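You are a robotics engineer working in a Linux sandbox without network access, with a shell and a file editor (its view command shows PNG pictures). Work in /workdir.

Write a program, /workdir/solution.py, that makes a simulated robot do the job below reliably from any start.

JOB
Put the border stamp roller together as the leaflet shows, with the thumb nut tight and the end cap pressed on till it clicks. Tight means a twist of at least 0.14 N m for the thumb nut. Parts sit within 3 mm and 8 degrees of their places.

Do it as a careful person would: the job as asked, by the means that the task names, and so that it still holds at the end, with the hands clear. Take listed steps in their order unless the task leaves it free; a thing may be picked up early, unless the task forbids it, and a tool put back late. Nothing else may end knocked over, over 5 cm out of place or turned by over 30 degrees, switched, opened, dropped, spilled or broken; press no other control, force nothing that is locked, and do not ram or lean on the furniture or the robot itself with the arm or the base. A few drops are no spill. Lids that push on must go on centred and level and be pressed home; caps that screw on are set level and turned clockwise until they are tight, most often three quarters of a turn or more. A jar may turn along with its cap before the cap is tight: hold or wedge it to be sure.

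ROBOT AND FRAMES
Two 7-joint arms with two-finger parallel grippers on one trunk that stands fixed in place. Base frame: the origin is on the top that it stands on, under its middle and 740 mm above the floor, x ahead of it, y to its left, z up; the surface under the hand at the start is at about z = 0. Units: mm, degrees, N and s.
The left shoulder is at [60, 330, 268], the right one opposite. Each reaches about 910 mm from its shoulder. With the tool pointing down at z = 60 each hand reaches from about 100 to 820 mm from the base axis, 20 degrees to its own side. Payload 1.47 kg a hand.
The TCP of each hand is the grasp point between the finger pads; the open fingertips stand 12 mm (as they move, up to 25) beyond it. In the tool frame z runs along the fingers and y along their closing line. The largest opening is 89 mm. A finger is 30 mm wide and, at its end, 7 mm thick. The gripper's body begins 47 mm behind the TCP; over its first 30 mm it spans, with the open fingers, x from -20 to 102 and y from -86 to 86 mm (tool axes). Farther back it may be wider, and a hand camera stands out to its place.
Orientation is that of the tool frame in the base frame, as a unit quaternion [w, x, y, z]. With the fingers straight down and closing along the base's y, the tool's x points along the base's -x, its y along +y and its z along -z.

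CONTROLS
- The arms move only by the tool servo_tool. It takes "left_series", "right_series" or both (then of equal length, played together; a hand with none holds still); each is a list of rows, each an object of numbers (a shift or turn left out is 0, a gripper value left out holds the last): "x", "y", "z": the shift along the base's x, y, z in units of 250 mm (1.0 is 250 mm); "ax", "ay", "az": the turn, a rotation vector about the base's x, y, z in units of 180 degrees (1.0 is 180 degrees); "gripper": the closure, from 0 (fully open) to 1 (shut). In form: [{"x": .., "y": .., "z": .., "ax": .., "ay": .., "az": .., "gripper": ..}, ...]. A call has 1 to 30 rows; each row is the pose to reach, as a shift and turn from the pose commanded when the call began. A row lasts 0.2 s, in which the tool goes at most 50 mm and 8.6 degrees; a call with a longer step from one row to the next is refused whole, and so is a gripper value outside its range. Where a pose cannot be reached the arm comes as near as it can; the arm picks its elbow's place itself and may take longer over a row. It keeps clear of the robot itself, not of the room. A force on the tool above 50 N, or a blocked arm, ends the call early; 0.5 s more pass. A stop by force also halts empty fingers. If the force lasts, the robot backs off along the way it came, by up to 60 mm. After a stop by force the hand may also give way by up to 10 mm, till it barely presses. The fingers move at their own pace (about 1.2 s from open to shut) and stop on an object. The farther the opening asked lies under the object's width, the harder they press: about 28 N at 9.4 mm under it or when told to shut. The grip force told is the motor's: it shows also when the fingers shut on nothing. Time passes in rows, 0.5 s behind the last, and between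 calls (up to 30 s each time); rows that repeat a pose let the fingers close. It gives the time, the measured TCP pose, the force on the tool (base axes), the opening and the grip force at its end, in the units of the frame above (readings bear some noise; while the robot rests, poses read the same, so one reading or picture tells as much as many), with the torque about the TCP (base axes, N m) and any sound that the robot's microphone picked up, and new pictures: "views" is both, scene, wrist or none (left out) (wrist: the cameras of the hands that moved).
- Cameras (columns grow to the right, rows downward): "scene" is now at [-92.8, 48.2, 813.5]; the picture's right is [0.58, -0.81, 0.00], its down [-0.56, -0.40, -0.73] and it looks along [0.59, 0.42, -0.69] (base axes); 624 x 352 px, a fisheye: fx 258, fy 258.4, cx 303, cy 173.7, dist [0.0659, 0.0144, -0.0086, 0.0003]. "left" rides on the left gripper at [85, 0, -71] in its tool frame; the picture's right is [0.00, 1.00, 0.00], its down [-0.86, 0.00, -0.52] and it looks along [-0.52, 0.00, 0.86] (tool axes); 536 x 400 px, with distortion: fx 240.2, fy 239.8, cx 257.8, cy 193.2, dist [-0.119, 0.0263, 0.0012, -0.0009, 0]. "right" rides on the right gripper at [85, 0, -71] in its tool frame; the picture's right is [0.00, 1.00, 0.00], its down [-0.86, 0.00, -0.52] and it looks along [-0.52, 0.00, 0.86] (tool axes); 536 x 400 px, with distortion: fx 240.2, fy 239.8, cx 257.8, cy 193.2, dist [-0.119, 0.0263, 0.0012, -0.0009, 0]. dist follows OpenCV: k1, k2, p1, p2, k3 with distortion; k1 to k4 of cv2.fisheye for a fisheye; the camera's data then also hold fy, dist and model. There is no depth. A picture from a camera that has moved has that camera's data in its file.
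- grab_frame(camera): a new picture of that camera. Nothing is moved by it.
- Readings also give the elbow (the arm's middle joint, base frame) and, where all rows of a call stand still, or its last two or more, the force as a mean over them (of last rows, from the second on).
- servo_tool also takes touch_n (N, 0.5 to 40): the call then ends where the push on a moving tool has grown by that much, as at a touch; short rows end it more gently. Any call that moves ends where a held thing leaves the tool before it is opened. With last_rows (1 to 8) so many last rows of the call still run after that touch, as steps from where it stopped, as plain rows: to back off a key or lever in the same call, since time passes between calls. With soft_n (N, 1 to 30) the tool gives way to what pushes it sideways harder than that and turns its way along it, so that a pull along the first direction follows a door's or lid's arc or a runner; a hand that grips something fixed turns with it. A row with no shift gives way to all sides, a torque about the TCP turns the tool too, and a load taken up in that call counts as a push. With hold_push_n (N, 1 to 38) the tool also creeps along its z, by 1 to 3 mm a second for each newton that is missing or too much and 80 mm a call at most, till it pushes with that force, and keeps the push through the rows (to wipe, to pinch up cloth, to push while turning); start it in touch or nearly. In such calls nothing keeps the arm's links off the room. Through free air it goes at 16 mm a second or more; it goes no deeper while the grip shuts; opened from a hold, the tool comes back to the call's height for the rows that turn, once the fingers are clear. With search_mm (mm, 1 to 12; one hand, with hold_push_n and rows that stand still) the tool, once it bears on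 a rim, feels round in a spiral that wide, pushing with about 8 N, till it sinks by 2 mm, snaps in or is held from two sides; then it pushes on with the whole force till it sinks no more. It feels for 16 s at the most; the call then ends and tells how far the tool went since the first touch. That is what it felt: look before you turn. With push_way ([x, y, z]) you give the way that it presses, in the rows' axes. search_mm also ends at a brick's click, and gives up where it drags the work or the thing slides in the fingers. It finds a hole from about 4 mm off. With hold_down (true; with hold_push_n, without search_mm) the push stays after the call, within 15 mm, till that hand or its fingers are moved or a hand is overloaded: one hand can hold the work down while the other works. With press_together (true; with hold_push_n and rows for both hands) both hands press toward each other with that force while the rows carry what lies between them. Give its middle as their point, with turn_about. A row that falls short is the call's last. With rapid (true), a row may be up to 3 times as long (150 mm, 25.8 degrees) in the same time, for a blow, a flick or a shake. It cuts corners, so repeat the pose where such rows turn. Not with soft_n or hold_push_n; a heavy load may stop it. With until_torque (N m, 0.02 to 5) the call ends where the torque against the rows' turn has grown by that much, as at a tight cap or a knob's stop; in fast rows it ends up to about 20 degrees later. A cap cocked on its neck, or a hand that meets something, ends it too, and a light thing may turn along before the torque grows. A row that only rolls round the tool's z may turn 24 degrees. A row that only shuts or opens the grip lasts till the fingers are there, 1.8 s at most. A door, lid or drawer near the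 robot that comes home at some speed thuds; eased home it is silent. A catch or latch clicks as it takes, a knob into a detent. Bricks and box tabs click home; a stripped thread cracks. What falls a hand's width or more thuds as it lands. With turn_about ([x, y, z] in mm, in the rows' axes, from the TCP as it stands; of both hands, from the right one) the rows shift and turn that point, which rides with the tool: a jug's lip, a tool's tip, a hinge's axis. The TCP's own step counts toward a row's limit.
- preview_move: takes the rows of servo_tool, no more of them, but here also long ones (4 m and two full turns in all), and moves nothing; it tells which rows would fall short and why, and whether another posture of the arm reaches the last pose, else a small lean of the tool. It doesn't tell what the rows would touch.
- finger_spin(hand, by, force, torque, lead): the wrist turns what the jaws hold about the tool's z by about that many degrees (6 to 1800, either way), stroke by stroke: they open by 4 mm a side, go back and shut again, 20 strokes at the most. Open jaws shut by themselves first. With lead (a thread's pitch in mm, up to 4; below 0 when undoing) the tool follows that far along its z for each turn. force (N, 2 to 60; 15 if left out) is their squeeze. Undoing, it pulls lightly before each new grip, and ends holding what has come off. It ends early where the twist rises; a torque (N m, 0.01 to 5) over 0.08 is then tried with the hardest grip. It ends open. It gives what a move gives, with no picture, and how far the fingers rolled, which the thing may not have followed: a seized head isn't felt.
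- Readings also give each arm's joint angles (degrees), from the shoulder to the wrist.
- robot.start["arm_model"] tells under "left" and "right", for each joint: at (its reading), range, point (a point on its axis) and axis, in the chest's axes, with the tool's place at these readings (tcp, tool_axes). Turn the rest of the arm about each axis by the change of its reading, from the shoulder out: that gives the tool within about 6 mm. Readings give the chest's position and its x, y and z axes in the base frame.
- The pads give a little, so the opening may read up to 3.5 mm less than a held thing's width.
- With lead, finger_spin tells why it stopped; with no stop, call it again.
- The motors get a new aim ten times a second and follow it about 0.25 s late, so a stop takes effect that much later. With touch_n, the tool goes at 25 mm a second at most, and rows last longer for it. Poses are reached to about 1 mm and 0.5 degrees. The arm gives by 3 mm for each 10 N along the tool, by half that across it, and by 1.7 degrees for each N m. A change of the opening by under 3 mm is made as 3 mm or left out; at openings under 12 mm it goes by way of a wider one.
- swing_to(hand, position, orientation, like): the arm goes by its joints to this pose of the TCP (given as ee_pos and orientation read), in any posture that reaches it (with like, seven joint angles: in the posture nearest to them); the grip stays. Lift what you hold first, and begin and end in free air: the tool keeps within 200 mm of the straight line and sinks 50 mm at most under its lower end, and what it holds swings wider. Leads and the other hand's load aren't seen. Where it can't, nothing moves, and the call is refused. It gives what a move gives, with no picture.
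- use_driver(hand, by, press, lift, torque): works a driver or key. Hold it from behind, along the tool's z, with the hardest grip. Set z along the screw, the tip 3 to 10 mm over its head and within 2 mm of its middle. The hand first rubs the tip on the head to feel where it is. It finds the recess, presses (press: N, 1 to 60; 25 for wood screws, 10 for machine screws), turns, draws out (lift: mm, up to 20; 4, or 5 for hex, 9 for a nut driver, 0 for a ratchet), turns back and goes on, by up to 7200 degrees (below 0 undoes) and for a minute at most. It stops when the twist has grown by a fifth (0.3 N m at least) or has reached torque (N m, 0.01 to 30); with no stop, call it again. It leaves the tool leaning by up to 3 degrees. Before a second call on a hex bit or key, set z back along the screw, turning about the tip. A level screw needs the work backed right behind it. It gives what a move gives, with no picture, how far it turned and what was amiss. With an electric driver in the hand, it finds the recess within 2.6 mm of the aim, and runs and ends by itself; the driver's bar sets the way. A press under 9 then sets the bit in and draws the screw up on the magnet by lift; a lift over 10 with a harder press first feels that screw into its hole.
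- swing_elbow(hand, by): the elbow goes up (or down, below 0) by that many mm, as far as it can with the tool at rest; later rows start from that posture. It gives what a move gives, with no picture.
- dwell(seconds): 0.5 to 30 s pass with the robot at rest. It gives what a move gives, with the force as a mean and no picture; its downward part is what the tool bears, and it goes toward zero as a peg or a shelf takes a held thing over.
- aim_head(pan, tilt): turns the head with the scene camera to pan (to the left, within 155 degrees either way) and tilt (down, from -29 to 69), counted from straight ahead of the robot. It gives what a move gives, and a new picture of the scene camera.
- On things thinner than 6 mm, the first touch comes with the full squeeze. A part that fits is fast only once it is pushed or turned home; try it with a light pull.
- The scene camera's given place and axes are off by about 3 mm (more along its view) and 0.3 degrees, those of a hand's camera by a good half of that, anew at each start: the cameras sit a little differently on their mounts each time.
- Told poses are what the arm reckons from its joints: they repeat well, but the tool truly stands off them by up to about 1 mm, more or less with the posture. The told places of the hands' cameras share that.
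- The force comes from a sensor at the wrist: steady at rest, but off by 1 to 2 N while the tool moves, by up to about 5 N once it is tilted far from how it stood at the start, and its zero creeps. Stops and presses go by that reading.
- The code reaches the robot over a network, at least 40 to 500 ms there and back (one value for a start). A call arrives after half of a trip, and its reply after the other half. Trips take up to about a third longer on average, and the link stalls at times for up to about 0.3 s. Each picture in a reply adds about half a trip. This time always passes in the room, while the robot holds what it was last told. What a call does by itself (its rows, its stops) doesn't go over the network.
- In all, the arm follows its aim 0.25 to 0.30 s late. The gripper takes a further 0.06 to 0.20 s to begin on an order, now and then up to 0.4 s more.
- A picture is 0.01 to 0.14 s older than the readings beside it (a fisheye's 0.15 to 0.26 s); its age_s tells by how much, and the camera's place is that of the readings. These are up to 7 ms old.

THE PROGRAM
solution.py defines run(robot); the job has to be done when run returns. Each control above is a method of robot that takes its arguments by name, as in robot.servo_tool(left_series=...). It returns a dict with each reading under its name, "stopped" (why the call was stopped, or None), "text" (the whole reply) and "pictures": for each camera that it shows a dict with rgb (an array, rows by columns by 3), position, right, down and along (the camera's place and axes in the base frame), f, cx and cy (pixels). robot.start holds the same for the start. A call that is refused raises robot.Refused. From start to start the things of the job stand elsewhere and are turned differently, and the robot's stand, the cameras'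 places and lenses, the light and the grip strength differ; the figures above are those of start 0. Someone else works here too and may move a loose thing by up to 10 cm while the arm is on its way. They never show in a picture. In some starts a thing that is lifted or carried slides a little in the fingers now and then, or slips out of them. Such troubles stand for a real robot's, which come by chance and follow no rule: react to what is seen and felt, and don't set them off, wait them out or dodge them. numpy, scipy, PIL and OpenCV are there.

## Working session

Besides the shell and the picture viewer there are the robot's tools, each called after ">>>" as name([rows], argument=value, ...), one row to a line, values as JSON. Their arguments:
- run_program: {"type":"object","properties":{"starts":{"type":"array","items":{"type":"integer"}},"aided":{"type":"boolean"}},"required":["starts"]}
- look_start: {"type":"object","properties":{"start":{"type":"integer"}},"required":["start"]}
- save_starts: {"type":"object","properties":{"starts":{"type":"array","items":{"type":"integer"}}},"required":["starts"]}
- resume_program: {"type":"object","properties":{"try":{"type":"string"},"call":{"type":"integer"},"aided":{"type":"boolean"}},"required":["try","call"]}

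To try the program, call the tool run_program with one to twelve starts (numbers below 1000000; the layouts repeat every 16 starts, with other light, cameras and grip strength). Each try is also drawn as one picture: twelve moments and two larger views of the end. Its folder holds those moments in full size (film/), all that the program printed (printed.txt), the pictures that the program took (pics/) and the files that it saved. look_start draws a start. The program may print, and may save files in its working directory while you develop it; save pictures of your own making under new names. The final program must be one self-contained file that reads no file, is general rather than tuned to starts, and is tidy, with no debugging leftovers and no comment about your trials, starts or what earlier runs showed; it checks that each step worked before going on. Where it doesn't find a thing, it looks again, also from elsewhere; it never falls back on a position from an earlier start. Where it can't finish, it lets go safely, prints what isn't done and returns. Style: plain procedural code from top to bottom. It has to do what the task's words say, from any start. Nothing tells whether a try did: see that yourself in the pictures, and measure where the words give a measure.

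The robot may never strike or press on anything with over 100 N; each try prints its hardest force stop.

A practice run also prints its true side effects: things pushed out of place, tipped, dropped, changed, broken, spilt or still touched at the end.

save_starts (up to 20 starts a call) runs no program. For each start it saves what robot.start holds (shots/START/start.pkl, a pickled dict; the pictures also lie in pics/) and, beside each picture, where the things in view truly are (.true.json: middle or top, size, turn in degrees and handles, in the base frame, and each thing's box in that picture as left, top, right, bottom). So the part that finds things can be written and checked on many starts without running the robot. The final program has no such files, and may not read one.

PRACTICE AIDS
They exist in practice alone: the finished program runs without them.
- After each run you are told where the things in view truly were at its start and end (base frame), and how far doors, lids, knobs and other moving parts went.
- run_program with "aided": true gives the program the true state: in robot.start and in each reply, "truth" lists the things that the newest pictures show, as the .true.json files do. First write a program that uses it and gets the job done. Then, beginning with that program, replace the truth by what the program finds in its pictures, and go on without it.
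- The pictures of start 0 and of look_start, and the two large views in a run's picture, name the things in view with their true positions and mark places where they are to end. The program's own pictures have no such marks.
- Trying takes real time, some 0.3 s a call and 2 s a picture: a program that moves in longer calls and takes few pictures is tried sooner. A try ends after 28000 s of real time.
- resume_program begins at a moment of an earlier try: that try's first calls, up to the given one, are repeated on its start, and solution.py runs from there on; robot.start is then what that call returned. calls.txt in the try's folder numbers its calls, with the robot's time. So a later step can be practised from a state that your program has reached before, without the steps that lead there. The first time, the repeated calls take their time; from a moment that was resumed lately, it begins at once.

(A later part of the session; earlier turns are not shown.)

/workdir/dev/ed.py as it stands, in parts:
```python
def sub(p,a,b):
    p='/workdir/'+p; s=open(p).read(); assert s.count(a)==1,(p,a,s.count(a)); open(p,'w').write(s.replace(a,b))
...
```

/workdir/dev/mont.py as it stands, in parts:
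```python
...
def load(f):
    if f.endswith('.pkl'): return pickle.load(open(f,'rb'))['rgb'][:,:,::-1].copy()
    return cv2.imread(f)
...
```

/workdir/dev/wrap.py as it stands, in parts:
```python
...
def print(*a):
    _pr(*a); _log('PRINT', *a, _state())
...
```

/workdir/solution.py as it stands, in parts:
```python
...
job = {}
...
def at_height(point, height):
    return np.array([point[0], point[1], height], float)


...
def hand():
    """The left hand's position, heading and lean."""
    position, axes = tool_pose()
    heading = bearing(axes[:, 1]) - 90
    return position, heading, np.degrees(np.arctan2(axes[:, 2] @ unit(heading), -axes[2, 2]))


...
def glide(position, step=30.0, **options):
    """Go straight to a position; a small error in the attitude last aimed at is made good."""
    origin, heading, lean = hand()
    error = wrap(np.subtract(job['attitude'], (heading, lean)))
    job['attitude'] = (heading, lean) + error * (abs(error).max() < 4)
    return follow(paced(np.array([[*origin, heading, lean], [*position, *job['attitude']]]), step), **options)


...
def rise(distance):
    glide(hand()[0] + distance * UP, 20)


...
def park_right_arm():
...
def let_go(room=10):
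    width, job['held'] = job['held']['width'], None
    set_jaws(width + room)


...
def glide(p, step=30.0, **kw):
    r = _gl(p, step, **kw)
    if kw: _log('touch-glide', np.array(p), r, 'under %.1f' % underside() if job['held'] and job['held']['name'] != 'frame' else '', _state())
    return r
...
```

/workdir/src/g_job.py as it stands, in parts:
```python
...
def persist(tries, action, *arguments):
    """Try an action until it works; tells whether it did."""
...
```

```bash
cd /workdir && cat src/e_find.py src/f_grasp.py
```

```text
# ---------------------------------------------------------------- finding things

def stances(place, aheads, height, twist):
    """A heading near this wrist angle, and hand positions that far past a place, to look from."""
    heights, body, options = widened(obstacles(), 10), hand_points(FULL_OPENING), []
    for heading in np.arange(0, 360, 10) + hand()[1]:
        wanted = at_height(place, height) + np.outer(aheads, unit(heading))
        spots = kept_off(wanted)
        spots -= unit(bearing(spots - SHOULDER)) * excess(apart(spots, SHOULDER) - 690 + height / 4)[:, None]
        cost = 0.08 * abs(twist_of(spots[0], heading) - twist)
        for spot in spots:
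            pose = (spot, tool_axes(heading, 0))
            forward, sideways, _ = to_own(pose, place)
            cost += (3 * strain(spot, heading, 0) + excess(depth_in(heights, to_base(pose, body)) + 8)
                     + 0.1 * abs(sideways) + excess(forward - max(aheads)) + excess(-25 - forward))
        cost += excess(np.ptp(aheads) - 10 - apart(spots[0], spots[-1]))
        options.append((cost, heading, spots))
    return min(options, key=lambda option: option[0])[1:]


def look_from(position, heading):
    travel(position, heading, opening=None if job['held'] else FULL_OPENING, lowest=75)
    view = take_view()
    if not job['held']:
        remember(view)
    return view


def look_around(place):
    heading, spots = stances(place, [20], 240, present_twist())
    look_from(spots[0], heading)


def survey():
    """Look over the table from right to left as far as it goes; each time from other sides."""
    twist = (0, 70, -70)[job['surveys'] % 3]
    job['surveys'] += 1
    for x, y in [(270, 60), (230, -130), (420, -130), (430, 70), (420, 260), (410, 430),
                 (410, 630), (200, 640)]:
        spot = np.array([x, y, 260.0])
        if y < 300 or np.mean(job['ground'][patch((330, y + 90), 40)[0]] < 255) > 0.3:
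            look_from(spot, bearing(spot - SHOULDER) + 180 + twist)


def whereabouts(name):
    """Where to look closely for a thing; a poor clue calls for a new look over the table."""
    if likeliest(name)[0] < 0.35 - 0.1 * job['searches'][name]:
        job['searches'][name] += 1
        survey()
    place = likeliest(name)[1]
    if place is None:
        raise RuntimeError(f'the {name} is not to be seen')
    return place


def missed(name, place):
    job['misses'][name].append(place)
    raise RuntimeError(f'the {name} is not plain to see where it was expected')


def next_twist(name):
    """The wrist angle to look with: the present one, or a new one after a look in vain."""
    misses = len(job['misses'][name])
    return (80, -80, 0)[misses % 3] if misses else present_twist()


def find_part(name):
    """Measure a loose part from two close views; gives its pose and the views."""
    unwind_arm(70)
    place, twist = whereabouts(name), next_twist(name)
    for _ in range(3):
        heading, spots = stances(place, [72, 0], LOOK_HEIGHT + excess(place[2] - 35), twist)
        forget(name, place)
        views = [look_from(spot, heading) for spot in spots]
        pairs = []
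        for pair in itertools.product(*[blobs(view, name) for view in views]):
            middle = crossing(views, [blob[1] for blob in pair])
            mismatch = np.linalg.norm(project(views[0], middle) - pair[0][1])
            if mismatch < 8 and -15 < middle[2] < 110 and apart(middle, place) < 70:
                pairs.append((pair[0][0] + pair[1][0] - mismatch / 20 - apart(middle, place) / 60, middle))
        if not pairs:
            break
        middle = max(pairs, key=lambda entry: entry[0])[1]
        if apart(middle, place) < 12:
            pose, quality = fit_part(views, name, middle)
            if quality < 0.45:
                break
            return pose, views
        place = middle
    missed(name, place)


def calibrate():
    """Find how the camera sits on the hand, from views of one wheel from opposite sides."""
    def awkwardness(wheel):
        score, place = likeliest(wheel)
        return 1e3 if place is None else abs(apart(place, SHOULDER) - 380) + excess(place[0] - 420) - 500 * score

    name = min((name for name in PARTS if 'wheel' in name), key=awkwardness)
    pose, views = find_part(name)
    if pose[1][2, 2] < 0.99:
        missed(name, pose[0])
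    pose = (at_height(pose[0], 7.0 if pose[0][2] < 13 else 17.0), pose[1])
    side = 90 if present_twist() > 0 else -90
    for twist, height in [(side, 70), (-side, 70), (-side, LOOK_HEIGHT + 20)]:
        travel(kept_off(at_height(pose[0], height)), bearing(pose[0] - SHOULDER) + 180 + twist)
        views.append(take_view())
    shapes, matches = [part_shape(name, pose[1])], []
    for view in views:
        seen = fit([view], shapes, pose, np.eye(6)[:2], (14, 8, 5, 3))
        if agreement([view], shapes, seen) < 0.3:
            missed(name, pose[0])
        matches += match_edges([view], shapes, seen, 3)

    def errors(values):
        moved = [dict(m, view=corrected(m['view'], values[:6]), points=m['points'] * [values[8], values[8], 1])
                 for m in matches]
        misfit = edge_errors(moved, (pose[0] + [*values[6:8], 0], pose[1]))
        return np.append(misfit * np.concatenate([m['weights'] for m in matches]),
                         np.tile(values[:6] / [8, 8, 12, 0.8, 0.8, 0.8], 16))

    result = least_squares(errors, np.append(np.zeros(8), 1.0), loss='soft_l1', f_scale=0.4)
    if np.percentile(abs(result.fun), 85) > 1.0 or abs(result.x[:3]).max() > 9:
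        missed(name, pose[0])
    job['mount'] = result.x[:6]


def find_frame():
    job['frame'] = None
    place = whereabouts('frame')
    heading, spots = stances(place, [25], LOOK_HEIGHT + 50, next_twist('frame'))
    view = look_from(spots[0], heading)
    for _, _, seen in sorted(blobs(view, 'frame'), key=lambda blob: -blob[0])[:2] + [(0, 0, place)]:
        pose, quality = fit_frame(view, search_frame(view, seen))
        if quality > 0.6:
            job['frame'] = pose
            job['sightings']['frame'] = [(1.0, to_base(pose, [50, 0, 8]))]
            return
    forget('frame', place)
    missed('frame', place)


def work_heading(axle):
    """The heading along the frame, either way, that suits the arm for work at an axle."""
    spot, along = to_base(job['frame'], [axle, 0, 100]), bearing(job['frame'][1][:, 0])
    return min((along, along + 180),
               key=lambda heading: strain(spot, heading, 0) + 2 * (heading != along)
               + strain(kept_off(spot + 60 * unit(heading)), heading, 0))


def check_frame(axle):
    """Measure the frame anew from above an axle; gives the view."""
    for _ in range(2):
        if job['frame'] is None:
            find_frame()
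        heading = work_heading(axle)
        ahead = 66 - axle if unit(heading) @ job['frame'][1][:, 0] > 0 else 35 + axle / 2
        spot = to_base(job['frame'], [axle, 0, LOOK_HEIGHT]) + ahead * unit(heading)
        travel(kept_off(spot), heading, opening=None if job['held'] else FULL_OPENING, lowest=75)
        view = take_view()
        pose, quality = fit_frame(view, job['frame'])
        job['frame'] = pose if quality > 0.6 else None
        if job['frame'] is not None:
            return view
    raise RuntimeError('the frame is not plain to see')


# ---------------------------------------------------------------- taking up and putting down

def grips(part, tilt, underside):
    """Ways to hold a part whose foot points that far from down toward the heading.

    Each is (cost, lean, lean at which to put it down, shift toward the heading, TCP height);
    the plain grip of an upright part, fit for the axle, costs nothing.
    """
    tip, foot = fingertip(2 * part['radius']), tool_axes(0, tilt)[:, 2]
    middle = (underside + half_height(part, foot[2])) * UP
    band = middle - np.outer(np.arange(part['band'][0] + 0.25, part['band'][1], 0.5), foot)
    goals = [0.0] if part['sided'] else [0.0, 180.0]
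    goals += [90.0, -90.0] if part['sided'] and abs(tilt) > 120 else []
    leans = (0, 12, -12, 22, -22, 32, -32, -45, -58)
    for lean, gap, shift in itertools.product(leans, {2.0, 7.0, 12.0, part['gap']}, range(-24, 25, 2)):
        axes = tool_axes(0, lean)
        position = np.array([shift, 0, underside + gap + 15 * abs(axes[2, 0])]) - tip * axes[:, 2]
        across, _, along = to_own((position, axes), band).T
        covered = 0.5 * np.sum((abs(across) < 13) & (along < tip) & (along > tip - 38))
        if covered < 3:
            continue
        goal = next((g for g in goals if LEAN_RANGE[0] <= lean + wrap(g - tilt) <= LEAN_RANGE[1]), tilt)
        put_lean = lean + wrap(goal - tilt)
        down = -tool_axes(0, put_lean)[2]
        fall = excess(tip * down[2] + 15 * abs(down[0]) + 1.5 - to_own((position, axes), middle) @ down
                      - half_height(part, np.cos(np.radians(goal))))
        cost = (20 + 1.5 * fall + 5 * excess(7 - covered) + 0.3 * excess(25 - covered) + 0.1 * abs(shift)
                + 0.1 * (abs(lean) + abs(put_lean)) + 45 * (goal not in goals))
        plain = tilt == lean == shift == 0 and gap == part['gap']
        yield 0.0 if plain else cost, lean, put_lean, position[0], position[2]


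def plan_grip(name, pose, view):
    """The best grip on a loose part that keeps the hand off its neighbours."""
    part, (middle, axes) = PARTS[name], pose
    heights = obstacles_near(view, name, pose)
    maps = [(heights, 8.0), (widened(heights, 2), 3.0), (widened(heights, 8), 0.8)]
    underside = excess(middle[2] - half_height(part, axes[2, 2]))
    tilt = np.degrees(np.arccos(axes[2, 2].clip(-1, 1)))
    if abs(axes[2, 2]) > 0.999:
        choices = [(round(tilt), np.arange(0, 360, 10) + hand()[1])]
    else:
        choices = [(tilt, [bearing(-axes[:, 2])]), (-tilt, [bearing(axes[:, 2])])]
    options = sorted(((grip, headings) for tilt, headings in choices
                      for grip in grips(part, tilt, underside)), key=lambda option: option[0][0])
    shut = hand_points(2 * part['radius'] + 1)
    bodies = {room: np.concatenate([shut[shut[:, 2] > 0], hand_points(2 * part['radius'] + room)])
              for room in (12, 6)}
    twist, best = present_twist(), dict(cost=np.inf)
    for (base, lean, put_lean, shift, height), headings in options:
        for heading in headings if base < best['cost'] else ():
            position = at_height(middle, height) + shift * unit(heading)
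            cost = base + 4 * strain(position, heading, lean)
            cost += 0.02 * abs(twist_of(position, heading) - twist)
            cost += sum(30 for place, tried, its_lean in job['tried grips'] if apart(place, middle) < 8
                        and abs(wrap(2 * (tried - heading))) < 50 and abs(its_lean - lean) < 5)
            for room, body in bodies.items() if cost < best['cost'] else ():
                points = to_base((position, tool_axes(heading, lean)), body)
                total = cost + (12 - room) + sum(weight * np.clip(depth_in(layer, points), 0, 12)
                                                 for layer, weight in maps)
                if total < best['cost']:
                    best = dict(cost=total, position=position, heading=heading, lean=lean,
                                put_lean=put_lean, room=room, plain=base == 0)
    return best


def close_on(name, width, pose, body, put_lean):
    """Shut the jaws on a thing and note how it lies in the hand."""
    set_jaws(width - 12)
    if not -3.6 < job['reading']['left_opening'] - width < 2.5:
        raise RuntimeError(f'the jaws did not close properly on the {name}')
    tool = tool_pose()
    job['held'] = dict(name=name, width=width, put_lean=put_lean,
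                       body=to_own(tool, to_base(pose, body)),
                       pose=(to_own(tool, pose[0]) * [1, 0, 1], tool[1].T @ pose[1]))


def held_pose():
    tool, (origin, axes) = tool_pose(), job['held']['pose']
    return to_base(tool, origin), tool[1] @ axes


def pick_up(name, pose, grip):
    part, position = PARTS[name], grip['position']
    width, reach = 2 * part['radius'], half_height(part, pose[1][2, 2])
    lowest = to_base((position, tool_axes(grip['heading'], grip['lean'])), finger_points(width))[:, 2].min()
    above = position + (pose[0][2] + reach + 7 - lowest) * UP
    confirmed = any(apart(place, pose[0]) < 2 for place, _, _ in job['tried grips'])
    job['tried grips'].append((pose[0], grip['heading'], grip['lean']))
    travel(above, grip['heading'], grip['lean'], opening=width + grip['room'])
    view, shapes = take_view(), [part_shape(name, pose[1])]
    seen = fit([view], shapes, pose, np.eye(6)[:2], (8, 5, 3))
    if not confirmed and (apart(seen[0], pose[0]) > 3.5 or agreement([view], shapes, seen) < 0.2):
        forget(name, pose[0])
        raise RuntimeError(f'the {name} is no longer where it was')
    settle_at(above, 0.6)
    if glide(position, 4, touch_n=4) and hand()[0][2] > position[2] + 2:
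        raise RuntimeError(f'the fingers met something beside the {name}')
    close_on(name, width, pose, part_body(name), grip['put_lean'])
    job['tried grips'].pop()
    forget(name, pose[0])
    if pose[0][2] - reach < 5:
        vacate(pose[0], part['radius'] + 3)


def free_spot(heights, lean):
    """A clear place within easy reach for the held thing: the hand's position and heading."""
    held, (origin, old_heading, _) = job['held'], hand()
    attitude = tool_axes(0, lean)
    pose = (attitude @ held['pose'][0], attitude @ held['pose'][1])
    if held['name'] == 'frame':
        spine = to_base(pose, grid([0, INNER_AXLE, 70, 100, 130, 160, 190], [0], [0]))
        rooms, slim = np.array([62, 45, 36, 36, 36, 40, 45]), 34
    else:
        spine, slim = pose[0][None], 0
        rooms = np.array([PARTS[held['name']]['radius'] + 42])
    blocked = heights.copy()
    for place, radius, _ in COLUMNS:
        stamp(blocked, place, radius, 99)
    room = clearance(blocked == 0)
    body = hand_points(held['width'] + 12)
    height = max(-(held['body'] @ attitude[2]).min(), 1.5 - (hand_points(held['width']) @ attitude[2]).min())
    spots = grid(np.arange(130, 480, 15), np.arange(-200, 800, 15), [height])
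    heights, twist, options = widened(heights, 10), present_twist(), []
    for heading in old_heading + np.arange(0, 360, 15):
        points = spots[:, None] + spine @ turn(heading * UP).T
        work = points[:, :2]
        swing = twist_of(spots, heading) - twist
        costs = (0.06 * apart(spots, origin) + 0.05 * abs(swing)
                 + 2 * excess(rooms - room[cells(points)]).max(1)
                 + (excess(abs(apart(work, SHOULDER) - 400) - 125) + 2 * apart(kept_off(work), work)).max(1))
        for index in np.argsort(costs)[:25]:
            spot = spots[index]
            cost = costs[index] + 4 * strain(spot, heading, lean)
            cost += 4 * excess(depth_in(heights, to_base((spot, tool_axes(heading, lean)), body)))
            total = swing[index] + wrap(bearing(spot - SHOULDER) - bearing(origin - SHOULDER))
            for share in np.linspace(0.15, 0.85, 6) if slim else ():
                passing = (kept_off(origin + share * (spot - origin), (origin, spot))
                           + np.outer(spine[:, 0], unit(old_heading + share * total)))
                cost += 0.6 * excess(slim - room[cells(passing)].min())
                cost += sum(10 * excess(radius + 25 - apart(passing, place).min())
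                            for place, radius, _ in COLUMNS)
            options.append((cost, spot, heading))
    refused = []
    for _, spot, heading in sorted(options, key=lambda option: option[0]):
        if all(apart(spot, other) + abs(wrap(heading - way)) > 60 for other, way in refused):
            stops = route(spot + 16 * UP, heading, lean)
            if reachable(stops + [np.append(spot, stops[-1][3:])]):
                return spot, heading
            refused.append((spot, heading))
    raise RuntimeError(f"there is no place for the {held['name']}")


def let_go(room=10):
    width, job['held'] = job['held']['width'], None
    set_jaws(width + room)


def put_down():
    """Stand the held thing on a clear place of the table."""
    name, lean = job['held']['name'], job['held']['put_lean']
    spot, heading = free_spot(obstacles(), lean)
    travel(spot + 16 * UP, heading, lean)
    glide(spot - 0.5 * UP, 4, touch_n=5)
    place = to_base(held_pose(), [50, 0, 8] if name == 'frame' else [0, 0, 0])
    let_go(14)
    job['sightings'][name].append((1.2, place))
    rise(60)


def fetch(name):
    """Get a part into the plain upright grip, first moving or turning it over where need be."""
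    for _ in range(6):
        pose, views = find_part(name)
        grip = plan_grip(name, pose, views[0])
        pick_up(name, pose, grip)
        if grip['plain']:
            return
        put_down()
    raise RuntimeError(f'the {name} would not stand upright')


def frame_is_handy():
    axles = to_base(job['frame'], [(0, 0, 0), (INNER_AXLE, 0, 0)])
    return (apart(kept_off(axles), axles).max() < 1 and apart(axles, SHOULDER).max() < 580
            and obstacles()[patch(axles[0], 90)[0]].max() < 110)


def move_frame():
    """Carry the frame by its bracket to where the arm can work on it."""
    frame, options = job['frame'], []
    body, heights = hand_points(45), obstacles()
    body = body[body[:, 2] < -40]
    for flip, lean in itertools.product((0, 180), range(-42, 19, 6)):
        heading = bearing(frame[1][:, 0]) + flip
        axes = tool_axes(heading, lean)
        position = to_base(frame, [BRACKET, 0, 33]) - 8 * axes[:, 2]
        cost = (4 * strain(position, heading, lean) + 0.3 * abs(lean)
                + 4 * excess(4 + depth_in(widened(heights, 8), to_base((position, axes), body))))
        options.append((cost, position, heading, lean))
    _, position, heading, lean = min(options, key=lambda option: option[0])
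    travel(position + 50 * UP, heading, lean, opening=45)
    if glide(position, 5, touch_n=5):
        raise RuntimeError('the fingers met something beside the frame')
    close_on('frame', 22.0, frame, np.concatenate([grid(range(-20, 101, 12), [-20, 0, 20], [0]),
                                                   grid(range(103, 200, 12), [-10, 10], [24])]), lean)
    job['frame'], job['sightings']['frame'] = None, []
    for x in range(0, int(HANDLE_END), 8):
        vacate(to_base(frame, [x, 0, 0]), 27)
    put_down()


def ready_frame():
    if job['frame'] is None:
        find_frame()
    for _ in range(2):
        if frame_is_handy():
            return
        move_frame()
        find_frame()
```

```bash
cd /workdir && cat src/g_job.py; cat dev/mk.sh; cat dev/wrap.py
```

```text
# ---------------------------------------------------------------- assembling

def underside():
    return held_pose()[0][2] - PARTS[job['held']['name']]['height'] / 2


def over_axle(axle, height):
    """The hand position that centres the held part on an axle, with its underside this high."""
    middle = to_base(job['frame'], [axle, 0, height + PARTS[job['held']['name']]['height'] / 2])
    return middle - tool_axes(*job['attitude']) @ job['held']['pose'][0]


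def slide_in_hand(view):
    """How far the held part is plainly seen to have shifted in the fingers since it was gripped."""
    pose, shapes, axes = held_pose(), [part_shape(job['held']['name'], np.eye(3))], tool_pose()[1]
    seen = fit([view], shapes, pose, np.hstack([axes.T[:2], np.zeros((2, 3))]), (12, 8, 4, 2))
    return abs((seen[0] - pose[0]) @ axes[:, 0]) * (agreement([view], shapes, seen) > 0.55)


def feel_for_axle(radius):
    """Rub the part lightly round a spiral, out and in again, so that its hole finds the axle."""
    share = np.linspace(0, 1, 24)
    shifts = unit(1080 * share) * (radius * np.sin(0.95 * np.pi * share) ** 0.7)[:, None]
    servo([row(shift) for shift in shifts - np.outer(0.6 + 0.6 * share, UP)])


def frame_in_place():
    pose, quality = fit_frame(take_view(), job['frame'])
    return apart(pose[0], job['frame'][0]) < 3 and quality > 0.4


def thread_on(step):
    """Lower the held part onto its axle; tells whether it went on."""
    name, axle, safely_on, seat = step
    if slide_in_hand(check_frame(axle)) > 2.5 and name != 'spacer':
        raise RuntimeError(f'the {name} has shifted in the fingers')
    travel(over_axle(axle, AXLE_TIP + 8), job['attitude'][0])
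    settle_at(over_axle(axle, AXLE_TIP + 8))
    if not frame_in_place():
        return False
    aim = over_axle(axle, seat + 0.5)
    neighbours = obstacles()
    window, points = patch(aim, 30)
    neighbours[window][apart(points, aim) < 30] = 0
    fingers = to_base((aim, tool_axes(*job['attitude'])), hand_points(job['held']['width'] + 10))
    depth = min(seat + 0.5 + excess(depth_in(neighbours, fingers)), max(seat, safely_on - 12))
    for radius in (1.8, 1.8, 2.6, 3.4, None):
        glide(hand()[0] + (depth - underside()) * UP, 4, touch_n=3)
        if underside() < safely_on:
            return True
        if radius:
            feel_for_axle(radius)
    glide(hand()[0] + (AXLE_TIP + 12 - underside()) * UP, 6)
    return False


def push_for(force):
    """The shift of the aim that bears down with this force. The arm gives outward under load."""
    position = hand()[0]
    sink = force * (0.22 + apart(position, SHOULDER) / 1500)
    return -sink * (UP + 0.7 * unit(bearing(position - SHOULDER)))


def press(force, pushed):
    """Bear straight down with this force; gives the shift of the aim so far."""
    for _ in range(5):
        felt = np.array(job['reading']['left_wrist_force']) - job['force zero']
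        if abs(felt[2] - force) < 3 and np.hypot(*felt[:2]) < 4:
            break
        shift = push_for(np.clip(force - felt[2], -12, 12)) + 0.35 * at_height(felt, 0)
        if servo([row(share * shift) for share in (0.33, 0.67, 1, 1)]):
            raise RuntimeError('the press was stopped')
        pushed = pushed + shift
    return pushed


def ease_off(pushed):
    servo([row(-share * pushed) for share in (0.33, 0.67, 1)])


def screw_rows(angle, pace):
    """Rows that turn the nut clockwise and follow its thread down."""
    return [row(-turned * THREAD_PITCH / 360 * UP, -turned * UP)
            for turned in np.linspace(0, angle, int(np.ceil(angle / pace)) + 1)[1:]]


def nut_grip():
    """The hand's height for gripping the nut where it now is on its thread."""
    nut = PARTS['thumb nut']
    return (THREAD_START - min(job['nut turned'], THREAD_TURN) * THREAD_PITCH / 360
            + nut['gap'] + fingertip(2 * nut['radius']))


def regrip_nut(height):
    """Open, wind the wrist back by whole flats of the nut and grip it again at this height."""
    width = 2 * PARTS['thumb nut']['radius']
    angle, lift = 30 * ((158 - present_twist()) // 30), (height - hand()[0][2]) * UP
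    back = [row(lift, turned * UP) for turned in np.linspace(0, angle, int(abs(angle) / 23) + 2)]
    servo([row(opening=width + 9)] + back + [row(lift, angle * UP, width - 12)])
    if abs(job['reading']['left_opening'] - width) > 3:
        raise RuntimeError('the thumb nut is not between the fingers')
    job['force zero'] = np.array(job['reading']['left_wrist_force'])


def run_nut_down():
    """Spin the nut to just short of its seat; a light push keeps the frame from turning along."""
    while job['nut turned'] < THREAD_TURN - 75:
        regrip_nut(nut_grip())
        start, pushed = present_twist(), press(11, np.zeros(3))
        stroke = min(start + 155, THREAD_TURN - 60 - job['nut turned'])
        if servo(screw_rows(stroke, 23), until_torque=0.12):
            job['nut turned'] += start - present_twist()
            return
        job['nut turned'] += stroke
        ease_off(pushed)


def tighten_nut():
    """Turn the nut in small steps; gives the twist it bore beyond the drag of idle turning.

    The fingertips bear on the top wheel, which spins freely, and so hold the frame to the table.
    """
    regrip_nut(nut_grip() - 4.5)
    zero, pushed, twists = job['reading']['left_wrist_torque'][2], np.zeros(3), [0.0]
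    while min(twists[-2:]) < 1.3 * TIGHT and np.sum(np.array(twists) > 0.07) < 10 and present_twist() > -145:
        pushed = press(35, pushed)
        angle = 10.0 if twists[-1] < 0.05 else 4.0 if twists[-1] < 1.3 * TIGHT else 2.0
        rows = screw_rows(angle, 5)
        if servo(rows + 2 * rows[-1:]):
            raise RuntimeError('the turn of the thumb nut was stopped')
        job['nut turned'] += angle
        twist = job['reading']['left_wrist_torque'][2] - zero
        if len(job['drags']) < 3:
            job['drags'].append(np.clip(twist, 0.0, 0.12))
        twists.append(twist - np.median(job['drags']))
    ease_off(pushed)
    return np.mean(sorted(twists)[-2:])


def screw_nut_home():
    opening = 2 * PARTS['thumb nut']['radius'] + 9
    check_frame(0.0)
    grip = to_base(job['frame'], [0, 0, nut_grip()])
    travel(grip + 22 * UP, job['attitude'][0], opening=opening)
    settle_at(grip + 22 * UP)
    if not frame_in_place() or glide(grip, 4, touch_n=4):
        raise RuntimeError('the fingers did not get round the thumb nut')
    settle_at(grip)
    run_nut_down()
    twist = tighten_nut()
    set_jaws(opening)
    rise(30)
    if twist < 1.15 * TIGHT or job['nut turned'] < THREAD_TURN - 540:
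        raise RuntimeError('the thumb nut is not tight on its seat')
    print(f'The thumb nut bore a twist of {twist:.2f} N m.')
    persist(1, check_frame, 0.0)


def clicked():
    return any('snap' in sound or 'click' in sound for sound in job['sounds'])


def press_cap():
    """Press on the cap's dome with the shut fingertips until it clicks."""
    if not clicked():
        check_frame(INNER_AXLE)
        dome = to_base(job['frame'], home(STEPS[-1])) + (PARTS['end cap']['height'] / 2 + fingertip(0)) * UP
        travel(dome + 10 * UP, job['attitude'][0], opening=0.0)
        settle_at(dome + 10 * UP)
        job['force zero'] = np.array(job['reading']['left_wrist_force'])
        if not (frame_in_place() and glide(dome - 3 * UP, 2, touch_n=3)):
            raise RuntimeError('the fingertips did not meet the end cap')
        pushed = np.zeros(3)
        for force in (12, 22, 32, 38, 43):
            if not clicked():
                pushed = press(force, pushed)
        ease_off(pushed)
        rise(20)
    if not clicked():
        raise RuntimeError('the end cap did not click')


def is_mounted(step):
    """Look whether a step's part sits in its place on the axle."""
    name, axle = step[:2]
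    before = job['frame']
    job['mounted'].append(step)
    try:
        view = check_frame(axle)
    except RuntimeError:
        job['frame'] = before
        return False
    finally:
        job['mounted'].pop()
    shapes, place = [part_shape(name, np.eye(3))], to_base(job['frame'], home(step))
    seen = fit([view], shapes, (place, np.eye(3)), np.eye(6)[:2], (5, 3, 2))
    return apart(seen[0], place) < 2.5 and agreement([view], shapes, seen) > 0.4


def mount(step):
    name = step[0]
    if not (job['released'] is step and is_mounted(step)):
        ready_frame()
        fetch(name)
        job['sounds'].clear()
        job['released'] = step
        if not (thread_on(step) or thread_on(step)):
            raise RuntimeError(f'the {name} did not go onto its axle')
        let_go()
        glide(at_height(hand()[0], LOOK_HEIGHT))
        if not is_mounted(step):
            raise RuntimeError(f'the {name} does not sit in its place')
    job['mounted'].append(step)
    forget(name, to_base(job['frame'], home(step)))


def recover():
    """Free the hand, lift it clear and see how things stand around it."""
    if not job['held'] and job['reading']['left_gripper_force'] > 5:
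        set_jaws(job['reading']['left_opening'] + 10)
    place = at_height(hand()[0], 0)
    glide(at_height(place, max(hand()[0][2], LOOK_HEIGHT)))
    unwind_arm(60)
    if job['held']:
        put_down()
    look_around(place)
    if job['frame'] is not None and apart(place, to_base(job['frame'], [90, 0, 0])) < 250:
        check_frame(0.0)


def persist(tries, action, *arguments):
    """Try an action until it works; tells whether it did."""
    for _ in range(tries):
        try:
            if job['upset']:
                recover()
            job['upset'] = False
            action(*arguments)
            return True
        except (RuntimeError, job['robot'].Refused) as trouble:
            print(f'Setback: {trouble}.')
            job['upset'] = True
    return False


def run(robot):
    names = ['frame', *PARTS]
    job.clear()
    job.update({'robot': robot, 'reading': robot.start, 'sounds': [], 'upset': False,
                'mount': np.zeros(6), 'table tones': [], 'surveys': 0,
                'ground': np.full(MAP_SHAPE, 255, np.uint8),
                'sightings': {name: [] for name in names}, 'misses': {name: [] for name in names},
                'searches': dict.fromkeys(names, 0), 'tried grips': [],
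                'frame': None, 'held': None, 'released': None, 'mounted': [],
                'nut turned': 0.0, 'drags': []})
    job['attitude'] = hand()[1:]
    park_right_arm()
    persist(2, survey)
    persist(4, calibrate)
    tasks = [(f'fitting the {step[0]}', 6, mount, step) for step in STEPS]
    tasks.insert(6, ('tightening the thumb nut', 6, screw_nut_home))
    tasks.append(('pressing the end cap on', 4, press_cap))
    while tasks and persist(*tasks[0][1:]):
        tasks.pop(0)
    persist(2, rise, 90)
    print('Not done: ' + ', '.join(task[0] for task in tasks) + '.' if tasks
          else 'The roller is put together.')
#!/bin/bash
cd /workdir; cat src/[a-z]_*.py > solution.py
for f in "$@"; do cat dev/$f.py >> solution.py; done
python3 -c "import ast;ast.parse(open('/workdir/solution.py').read())"; wc -l solution.py; date


# ================= DEV HARNESS =================
import pickle as _pk, sys as _sys, zlib as _zl, traceback as _tb, time as _time
np.set_printoptions(precision=2, suppress=True, linewidth=250)
_D = {'n': 0, 'truth': {}, 'depth': 0, 'calls': 0, 'last': []}
def _fmt(a):
    if isinstance(a, dict) and 'colours' in a and 'pose' in a: return 'V%d' % a.get('id', -1)
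    if isinstance(a, dict): return '{' + ' '.join(f'{k}={_fmt(v)}' for k, v in a.items()) + '}'
    if isinstance(a, (list, tuple)): return '(' + ' '.join(_fmt(v) for v in a[:8]) + ')'
    if isinstance(a, np.ndarray):
        if a.shape == (3, 3): return 'R<x%.1f t%.0f@%.0f>' % (bearing(a[:, 0]), np.degrees(np.arccos(a[2, 2].clip(-1, 1))), bearing(a[:, 2]))
        return '[' + ' '.join('%.1f' % v for v in a.ravel()) + ']' if a.size < 9 else 'arr'
    if isinstance(a, (float, np.floating)): return '%.2f' % a
    return str(a)
def _log(*a):
    _D['f'].write('%6.1f #%d ' % (job['reading']['t'] if 'reading' in job else 0, _D['calls']) + '  ' * _D['depth'] + ' '.join(_fmt(v) for v in a) + '\n'); _D['f'].flush()
def _state():
    r = job['reading']; return '%s F%s Tz%.2f w%.1f J%s' % (_fmt(hand()), _fmt(np.array(r['left_wrist_force'])), r['left_wrist_torque'][2], r['left_opening'], [round(v) for v in r['left_joint angles']])
def _tr(name):
    k = {'frame': 'frame', 'ink roller': 'ink'}.get(name, name.split()[0])
    return ' '.join('T%s y%.0f t%.0f' % ([round(c) for c in t['centre']], t['yaw'], t.get('tilt', 0)) + ('ax' + _fmt(np.array(t['centre'][:2]) + 89 * unit(t['yaw'])[:2]) if k == 'frame' else '') for t in _D['last'] if k in t['name'])
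class _Robot:
    def __init__(s, r): s.r = r; s.start = r.start; s.Refused = r.Refused
    def __getattr__(s, k):
        def f(**kw):
            r = getattr(s.r, k)(**kw); _D['calls'] += 1
            if k == 'grab_frame':
                _D['n'] += 1; d = dict(r['pictures']['left']); d['truth'] = _D['last'] = r.get('truth') or []
                med = np.median(d['rgb'][:300, :, 1])
                if med >= 205 or _D.get('med', 0) >= 205: _log('BRIGHT', _D['n'], med)
                _D['med'] = med
                d['state'] = {a: b for a, b in job['reading'].items() if a not in ('pictures', 'truth')}
                d['job'] = {a: job[a] for a in ('mount', 'frame', 'held', 'mounted', 'table tones')}
                d['png'] = cv2.imencode('.png', d.pop('rgb'))[1]; _pk.dump(d, open('v%03d.pkl' % _D['n'], 'wb'))
            elif k == 'preview_move':
                if _D.setdefault('pv', 0) < 1 or 'short' in r['text']: _log('PREVIEW', len(kw['left_series']), r['text'][:330].replace('\n', ' | '))
                _D['pv'] += 1
            else:
                odd = [l[:150] for l in r['text'].split('\n') if not l.startswith(('t:', 'left_', 'right_', 'chest', 'head', 'stops so far')) and 'joints allow' not in l and 'as much as was asked' not in l]
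                if odd or k != 'servo_tool': _log('!', k, str(odd), str([round(v) for v in r['left_joint angles']]))
            return r
        return f
def _trace(name, state=False, truth=None):
    g = globals()[name]
    def f(*a, **kw):
        _D['depth'] += 1; t0 = _time.process_time()
        try: r = g(*a, **kw)
        except Exception as e:
            _D['depth'] -= 1; _log(name, a, 'RAISED', repr(e)[:200], _state()); raise
        _D['depth'] -= 1; dt = _time.process_time() - t0
        _log(name, a, kw or '', '->', r, _state() if state else '', _tr(truth(a)) if truth else '', 'cpu%.1f' % dt if dt > 1 else ''); return r
    globals()[name] = f
_tv = take_view
def take_view():
    v = _tv(); v['id'] = _D['n']; return v
_gl = glide
def glide(p, step=30.0, **kw):
    r = _gl(p, step, **kw)
    if kw: _log('touch-glide', np.array(p), r, 'under %.1f' % underside() if job['held'] and job['held']['name'] != 'frame' else '', _state())
    return r
_sv = servo
def servo(rows, **kw):
    r = _sv(rows, **kw)
    if _sys._getframe(1).f_code.co_name in ('tighten_nut', 'screw_nut_home', 'run_nut_down'): _log('  turn', rows[-1]['az'] * 180, r, _state())
    return r
_mt = mount
def mount(step):
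    _pk.dump({k: v for k, v in job.items() if k not in ('robot', 'reading')}, open('job%d.pkl' % _D['calls'], 'wb')); _log('=== MOUNT', step)
    return _mt(step)
def _saving(name):
    g = globals()[name]
    def f():
        _pk.dump({k: v for k, v in job.items() if k not in ('robot', 'reading')}, open('job%d.pkl' % _D['calls'], 'wb')); _log('===', name)
        return g()
    globals()[name] = f
_saving('screw_nut_home'); _saving('press_cap')
for _n in 'survey plan_grip free_spot slide_in_hand feel_for_axle recover'.split(): _trace(_n)
for _n in 'close_on press put_down press_cap'.split(): _trace(_n, True)
_trace('fit_part', truth=lambda a: a[1]); _trace('fit_frame', truth=lambda a: 'frame'); _trace('is_mounted', truth=lambda a: a[0][0]); _trace('tighten_nut', True)
_cb = calibrate
def calibrate():
    _cb(); _log('mount', str(job['mount']))
_pr = print
def print(*a):
    _pr(*a); _log('PRINT', *a, _state())
_run = run
def run(robot):
    _D['f'] = open('log.txt', 'w')
    try: (_alt if '_alt' in globals() else _run)(_Robot(robot))
    except Exception as e: _log(_tb.format_exc()); _sys.stdout.write('DEV CRASH %r\n' % e)
```

```bash
cd /workdir && for d in runs/025_*; do echo "$d: $(grep -c BRIGHT $d/log.txt) bright; $(tail -1 $d/log.txt | cut -c1-20)"; grep Setback $d/printed.txt | cut -c1-120; done
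```

```text
runs/025_start75: 71 bright;  431.6 #395 PRINT Th
runs/025_start78: 0 bright;  551.0 #422 PRINT Th
Setback: the arm cannot reach its aim.
runs/025_start80: 0 bright;  538.6 #453 PRINT Th
runs/025_start81: 0 bright;  429.6 #375 PRINT Th
Setback: the spacer is no longer where it was.
runs/025_start82: 4 bright;  493.6 #372 PRINT Th
runs/025_start83: 0 bright;  527.5 #391 PRINT Th
runs/025_start85: 0 bright;  647.5 #389 PRINT Th
runs/025_start86: 0 bright;  523.7 #462 PRINT Th
Setback: the jaws did not close properly on the green wheel.
Setback: the green wheel is not plain to see where it was expected.
runs/025_start89: 0 bright;  486.2 #392 PRINT Th
runs/025_start90: 5 bright;  436.1 #388 PRINT Th
Setback: the yellow wheel is no longer where it was.
runs/025_start93: 0 bright;  502.9 #426 PRINT Th
runs/025_start95: 2 bright;  435.8 #376 PRINT Th
```

```bash
cd /workdir && grep -B8 -A3 "cannot reach" runs/025_start78/log.txt | cut -c1-260 | head -30; echo; grep -B7 -A2 "PRINT Setback" runs/025_start86/log.txt | cut -c1-260 | head -50
```

```text
 145.5 #127 fit_frame (V31 ([321.8 520.0 0.0] R<x-139.8 t0@0>))  -> (([321.7 520.1 0.0] R<x-139.8 t0@0>) 0.87)  T[254, 463, 40] y40 t0ax[322.2 520.2] 
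 149.6 #128 touch-glide [321.2 520.0 54.8] False under 30.5 ([321.5 520.2 54.8] -139.76 -0.04) F[0.2 0.2 0.1] Tz-0.02 w50.8 J[-44, -7, 8, 159, 2, 29, 3]
 155.4 #134   fit_frame (V32 ([321.8 520.0 0.0] R<x-139.8 t0@0>))  -> (([321.5 520.2 0.0] R<x-139.7 t0@0>) 0.92)  T[254, 463, 40] y40 t0ax[322.2 520.2] 
 155.4 #134 is_mounted ((yellow wheel 0.00 58.00 30.00))  -> True  T[322, 520, 37] y15 t0 
 155.4 #134 === MOUNT (spacer 0.00 58.00 44.00)
 160.6 #140 fit_part ((V33 V34) spacer [150.2 240.8 9.5])  -> (([150.4 240.7 5.0] R<x2.5 t0@0>) 0.98)  T[322, 520, 25] y-177 t0 T[151, 241, 5] y44 t0 
 160.6 #140 plan_grip (spacer ([150.4 240.7 5.0] R<x2.5 t0@0>) V33)  -> {cost=35.84 position=[153.4 241.9 31.1] heading=200.60 lean=32 put_lean=32.00 room=12 plain=False}   
 160.6 #141 PREVIEW 10 left hand would fall short: row 10 (row 10: the arm would meet the robot's body; short by 8.0 mm and 0.0 degrees; no clear posture reaches the last pose from here; it does with the tool turned by [24.0, 9.0, -16.0] degrees about the base
 160.6 #141 PRINT Setback: the arm cannot reach its aim. ([233.0 170.0 122.2] -139.40 0.51) F[0.1 -0.1 0.3] Tz-0.01 w88.8 J[1, -55, 45, 168, 41, 64, 51]
 164.1 #145 recover ()  -> None   
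 164.1 #145 === MOUNT (spacer 0.00 58.00 44.00)
 168.1 #151 fit_part ((V36 V37) spacer [150.2 240.9 9.3])  -> (([150.5 240.7 5.0] R<x-4.6 t0@0>) 0.99)  T[322, 520, 25] y-177 t0 T[151, 241, 5] y44 t0 

  49.5 #53   touch-glide [265.0 -80.0 39.6] False  ([265.3 -80.0 40.5] 10.67 0.08) F[0.9 0.9 1.3] Tz-0.01 w22.0 J[17, 24, 46, 130, -29, 36, -85]
  52.1 #55 put_down ()  -> None ([265.4 -79.5 99.2] 10.78 0.34) F[0.3 -0.1 -0.2] Tz0.00 w35.6 J[10, 15, 54, 129, -18, 44, -93]  
  55.2 #59 fit_frame (V15 ([167.5 -95.4 0.0] R<x8.0 t0@0>))  -> (([169.3 -98.3 0.0] R<x11.0 t0@0>) 0.98)  T[256, -82, 40] y-169 t0ax[168.6 -99.0] 
  58.9 #65 fit_part ((V16 V17) green wheel [224.9 151.8 12.4])  -> (([225.5 152.6 7.0] R<x1.7 t0@0>) 0.98)  T[225, 152, 7] y-43 t0 
  58.9 #65 plan_grip (green wheel ([225.5 152.6 7.0] R<x1.7 t0@0>) V16)  -> {cost=0.01 position=[225.5 152.6 24.3] heading=50.82 lean=0 put_lean=0.00 room=12 plain=True}   
  64.6 #71 touch-glide [225.5 152.6 24.3] False  ([226.2 152.5 23.9] 50.82 -0.25) F[0.4 0.0 -0.1] Tz0.01 w64.0 J[12, -19, 46, 173, 35, 24, -106]
  66.0 #72 close_on (green wheel 52.00 ([225.5 152.6 7.0] R<x1.7 t0@0>) arr 0.00) RAISED RuntimeError('the jaws did not close properly on the green wheel') ([226.0 152.1 24.5] 50.82 -0.20) F[-0.3 -0.2 2.0] Tz0.01 w40.0 J[12, -19, 46, 173, 35, 24, -106]
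  66.0 #72 PRINT Setback: the jaws did not close properly on the green wheel. ([226.0 152.1 24.5] 50.82 -0.20) F[-0.3 -0.2 2.0] Tz0.01 w40.0 J[12, -19, 46, 173, 35, 24, -106]
  72.6 #80   fit_frame (V20 ([169.3 -98.3 0.0] R<x11.0 t0@0>))  -> (([169.7 -98.6 0.0] R<x11.0 t0@0>) 0.98)  T[256, -82, 40] y-169 t0ax[168.6 -99.0] 
  72.6 #80 recover ()  -> None   
  72.6 #80 === MOUNT (green wheel 0.00 58.00 6.00)
  76.1 #86 PRINT Setback: the green wheel is not plain to see where it was expected. ([225.6 151.2 121.6] 50.93 0.35) F[0.2 -0.2 0.0] Tz0.00 w88.9 J[14, -47, 38, 167, 31, 57, -106]
  80.6 #93   fit_frame (V24 ([169.7 -98.6 0.0] R<x11.0 t0@0>))  -> (([169.1 -98.4 0.0] R<x11.0 t0@0>) 0.98)  T[256, -82, 40] y-169 t0ax[168.6 -99.0] 
  80.6 #93 recover ()  -> None   
```

```bash
cd /workdir && ls; ls shots | tr '\n' ' '; ls shots/3 shots/3/pics; python3 -c "
import json,glob
f=glob.glob('shots/3/pics/*scene*.true.json')[0]
print(json.dumps(json.load(open(f)))[:2500])"; cat dev/show.py | head -30
```

```text
dev
pics
runs
shots
solution.py
src
start0
0 1 10 1001 1005 1006 1007 1013 11 12 13 14 15 16 17 2 21 22 24 3 31 33 37 38 4 40 47 5 6 7 8 9 shots/3:
pics
start.pkl

shots/3/pics:
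000_left.json
000_left.png
000_left.true.json
000_right.json
000_right.png
000_right.true.json
000_scene.json
000_scene.png
000_scene.true.json
{"time_s": 0.0, "things": [{"name": "roller frame", "centre": [231.0, 255.0, 40.0], "size": [218.0, 44.0, 81.0], "yaw": -125.0, "tilt": 0, "foot_top_z": [0.0, 81.0], "box": [329, 115, 348, 177]}, {"name": "green stamp wheel", "centre": [423.0, 227.0, 7.0], "size": [52.0, 51.0, 14.0], "yaw": -131.0, "tilt": 0, "foot_top_z": [0.0, 14.0], "box": [371, 113, 387, 127]}, {"name": "spacer", "centre": [256.0, 109.0, 15.0], "size": [22.0, 22.0, 10.0], "yaw": 175.0, "tilt": 0, "foot_top_z": [10.0, 20.0], "box": [371, 167, 379, 174]}, {"name": "yellow stamp wheel", "centre": [437.0, 394.0, 7.0], "size": [52.0, 51.0, 14.0], "yaw": -167.0, "tilt": 0, "foot_top_z": [0.0, 14.0], "box": [341, 84, 355, 96]}, {"name": "spacer", "centre": [249.0, -155.0, 5.0], "size": [22.0, 22.0, 10.0], "yaw": -143.0, "tilt": 0, "foot_top_z": [0.0, 10.0], "box": [427, 225, 436, 233]}, {"name": "blue stamp wheel", "centre": [462.0, -61.0, 7.0], "size": [52.0, 51.0, 14.0], "yaw": -166.0, "tilt": 0, "foot_top_z": [0.0, 14.0], "box": [439, 159, 453, 174]}, {"name": "ink roller", "centre": [489.0, 26.0, 31.0], "size": [28.0, 28.0, 62.0], "yaw": 46.0, "tilt": 0, "foot_top_z": [0.0, 62.0], "box": [426, 134, 442, 150]}, {"name": "thumb nut", "centre": [328.0, 26.0, 19.0], "size": [28.0, 28.0, 17.0], "yaw": 27.0, "tilt": 0, "foot_top_z": [10.0, 27.0], "box": [403, 168, 412, 177]}, {"name": "end cap", "centre": [330.0, 71.0, 19.0], "size": [18.0, 18.0, 18.0], "yaw": 109.0, "tilt": 0, "foot_top_z": [10.0, 28.0]}, {"name": "peg board", "centre": [256.0, 60.0, 18.0], "size": [110.0, 170.0, 35.0], "yaw": -101.0, "tilt": 0, "foot_top_z": [0.0, 35.0], "box": [355, 156, 414, 210]},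 {"name": "leaflet", "centre": [633.0, 111.0, 133.0], "size": [420.0, 193.0, 265.0], "yaw": -90.0, "tilt": 0, "foot_top_z": [0.0, 265.0], "box": [373, 15, 518, 162]}, {"name": "project board", "centre": [337.0, -350.0, 6.0], "size": [304.0, 240.0, 11.0], "yaw": -90.0, "tilt": 0, "foot_top_z": [0.0, 11.0], "box": [427, 193, 531, 318]}]}
exec(open('/workdir/dev/off.py').read())
ims=[]
lab='-l' in sys.argv
for a in sys.argv[1:]:
    if a=='-l': continue
    r,ns=a.split(':'); r='%03d_start%s'%(int(r.split('_')[0]),r.split('_')[1])
    for n in ns.split(','):
        v=V(r,int(n)); im=v['bgr'].copy(); cv2.putText(im,a.split(':')[0]+' V'+n,(5,385),0,0.6,(0,0,255),2); ims.append(im)
        if lab: ims.append(PAL[v['colours']])
c=4 if len(ims)>6 or lab and len(ims)>2 else min(3,len(ims))
mont([cv2.resize(i,(402,300),interpolation=cv2.INTER_AREA) if c==4 else i for i in ims],c,'/tmp/m.png')
```

```bash
cd /workdir && cat > /tmp/leaf.py <<'E'
import json,glob,cv2,numpy as np
ims=[]
for s in list(range(16))+[1001,1005,1006,1007,1013,47,40,38]:
    im=cv2.imread(f'shots/{s}/pics/000_scene.png'); t=json.load(open(f'shots/{s}/pics/000_scene.true.json'))
    bs=[x for x in t['things'] if 'leaflet' in x['name']]
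    if not bs: continue
    b=np.array([x['box'] for x in bs]); l,u=b[:,:2].min(0); r,d=b[:,2:].max(0)
    c=cv2.resize(im[max(u,0):d,max(l,0):r],(260,260),interpolation=cv2.INTER_CUBIC); cv2.putText(c,str(s),(3,250),0,0.6,(0,0,255),2); ims.append(c)
while len(ims)%6: ims.append(0*ims[0])
cv2.imwrite('/tmp/m.png',np.vstack([np.hstack(ims[i:i+6]) for i in range(0,len(ims),6)]))
E
python3 /tmp/leaf.py
```

```text
(no output)
```

View /tmp/m.png

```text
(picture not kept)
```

```bash
cd /workdir && cp -r src /tmp/src_025 && cat dev/ed.py && cat > /tmp/e.py <<'E'
exec(open('dev/ed.py').read())
sub('src/g_job.py', """        except (RuntimeError, job['robot'].Refused) as trouble:""",
 """        except (RuntimeError, ValueError, job['robot'].Refused) as trouble:""")
sub('src/g_job.py', '''def run(robot):
''', '''def withdraw():
    """Leave the hand empty and clear of the work."""
    if job['held']:
        glide(at_height(hand()[0], 20), 4, touch_n=3)
        let_go()
    rise(90)


def run(robot):
''')
sub('src/g_job.py', """    park_right_arm()
    persist(2, survey)
""", """    persist(2, park_right_arm)
    persist(2, survey)
""")
sub('src/g_job.py', """{step[0]}', 6, mount, step)""", """{step[0]}', 12, mount, step)""")
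sub('src/g_job.py', """    persist(2, rise, 90)
""", """    if not persist(2, withdraw):
        job['upset'] = False
        persist(1, withdraw)
""")
E
python3 /tmp/e.py && dev/mk.sh && (python3 -m pyflakes solution.py 2>&1 | head); awk 'length>105 {print FILENAME": "FNR": "length}' solution.py; python3 - <<'E'
import ast,re
s=open('/workdir/solution.py').read(); t=ast.parse(s)
names=[n.name for n in t.body if isinstance(n,ast.FunctionDef)]
for n in t.body:
    if isinstance(n,ast.Assign):
        names+= [x.id for tg in n.targets for x in ast.walk(tg) if isinstance(x,ast.Name)]
for n in names:
    if len(re.findall(r'\b'+n+r'\b',s))<2: print('unused',n)
for f in t.body:
    if isinstance(f,ast.FunctionDef):
        st={x.id for x in ast.walk(f) if isinstance(x,ast.Name) and isinstance(x.ctx,ast.Store)}|{a.arg for a in f.args.args}
        ld={x.id for x in ast.walk(f) if isinstance(x,ast.Name) and isinstance(x.ctx,ast.Load)}
        if st-ld-{'_'}: print(f.name,'unused locals',st-ld-{'_'})
        if st & set(names): print(f.name,'shadows',st&set(names))
E
```

```text
def sub(p,a,b):
    p='/workdir/'+p; s=open(p).read(); assert s.count(a)==1,(p,a,s.count(a)); open(p,'w').write(s.replace(a,b))
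def setdef(p,name,new):
    import re
    p='/workdir/'+p; s=open(p).read(); m=re.search(r'^def %s\(.*?(?=^\S|\Z)'%name,s.replace('def %s('%name,'def %s('%name),flags=re.S|re.M)
    i=s.index('def %s('%name); m=re.search(r'\n\n\n(?=\S)',s[i:]); j=i+m.start()+1 if m else len(s)
    if not new: s=s[:i]+s[j+2:] if m else s[:i].rstrip('\n')+'\n'
    else: s=s[:i]+new.strip('\n')+'\n'+s[j:]
    open(p,'w').write(s)
1494 solution.py
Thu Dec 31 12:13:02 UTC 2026
python3.13: No module named pyflakes
solution.py: 233: 106
solution.py: 723: 110
solution.py: 749: 108
solution.py: 837: 109
solution.py: 908: 107
solution.py: 925: 113
solution.py: 944: 111
solution.py: 1081: 108
solution.py: 1117: 109
solution.py: 1126: 109
solution.py: 1342: 109
solution.py: 1384: 108
corrected shadows {'mount'}
outline shadows {'run'}
home shadows {'underside'}
stamp_frame shadows {'underside'}
obstacles unused locals {'points'}
obstacles_near shadows {'underside'}
tool_pose shadows {'hand'}
grips shadows {'underside'}
plan_grip shadows {'underside'}
```

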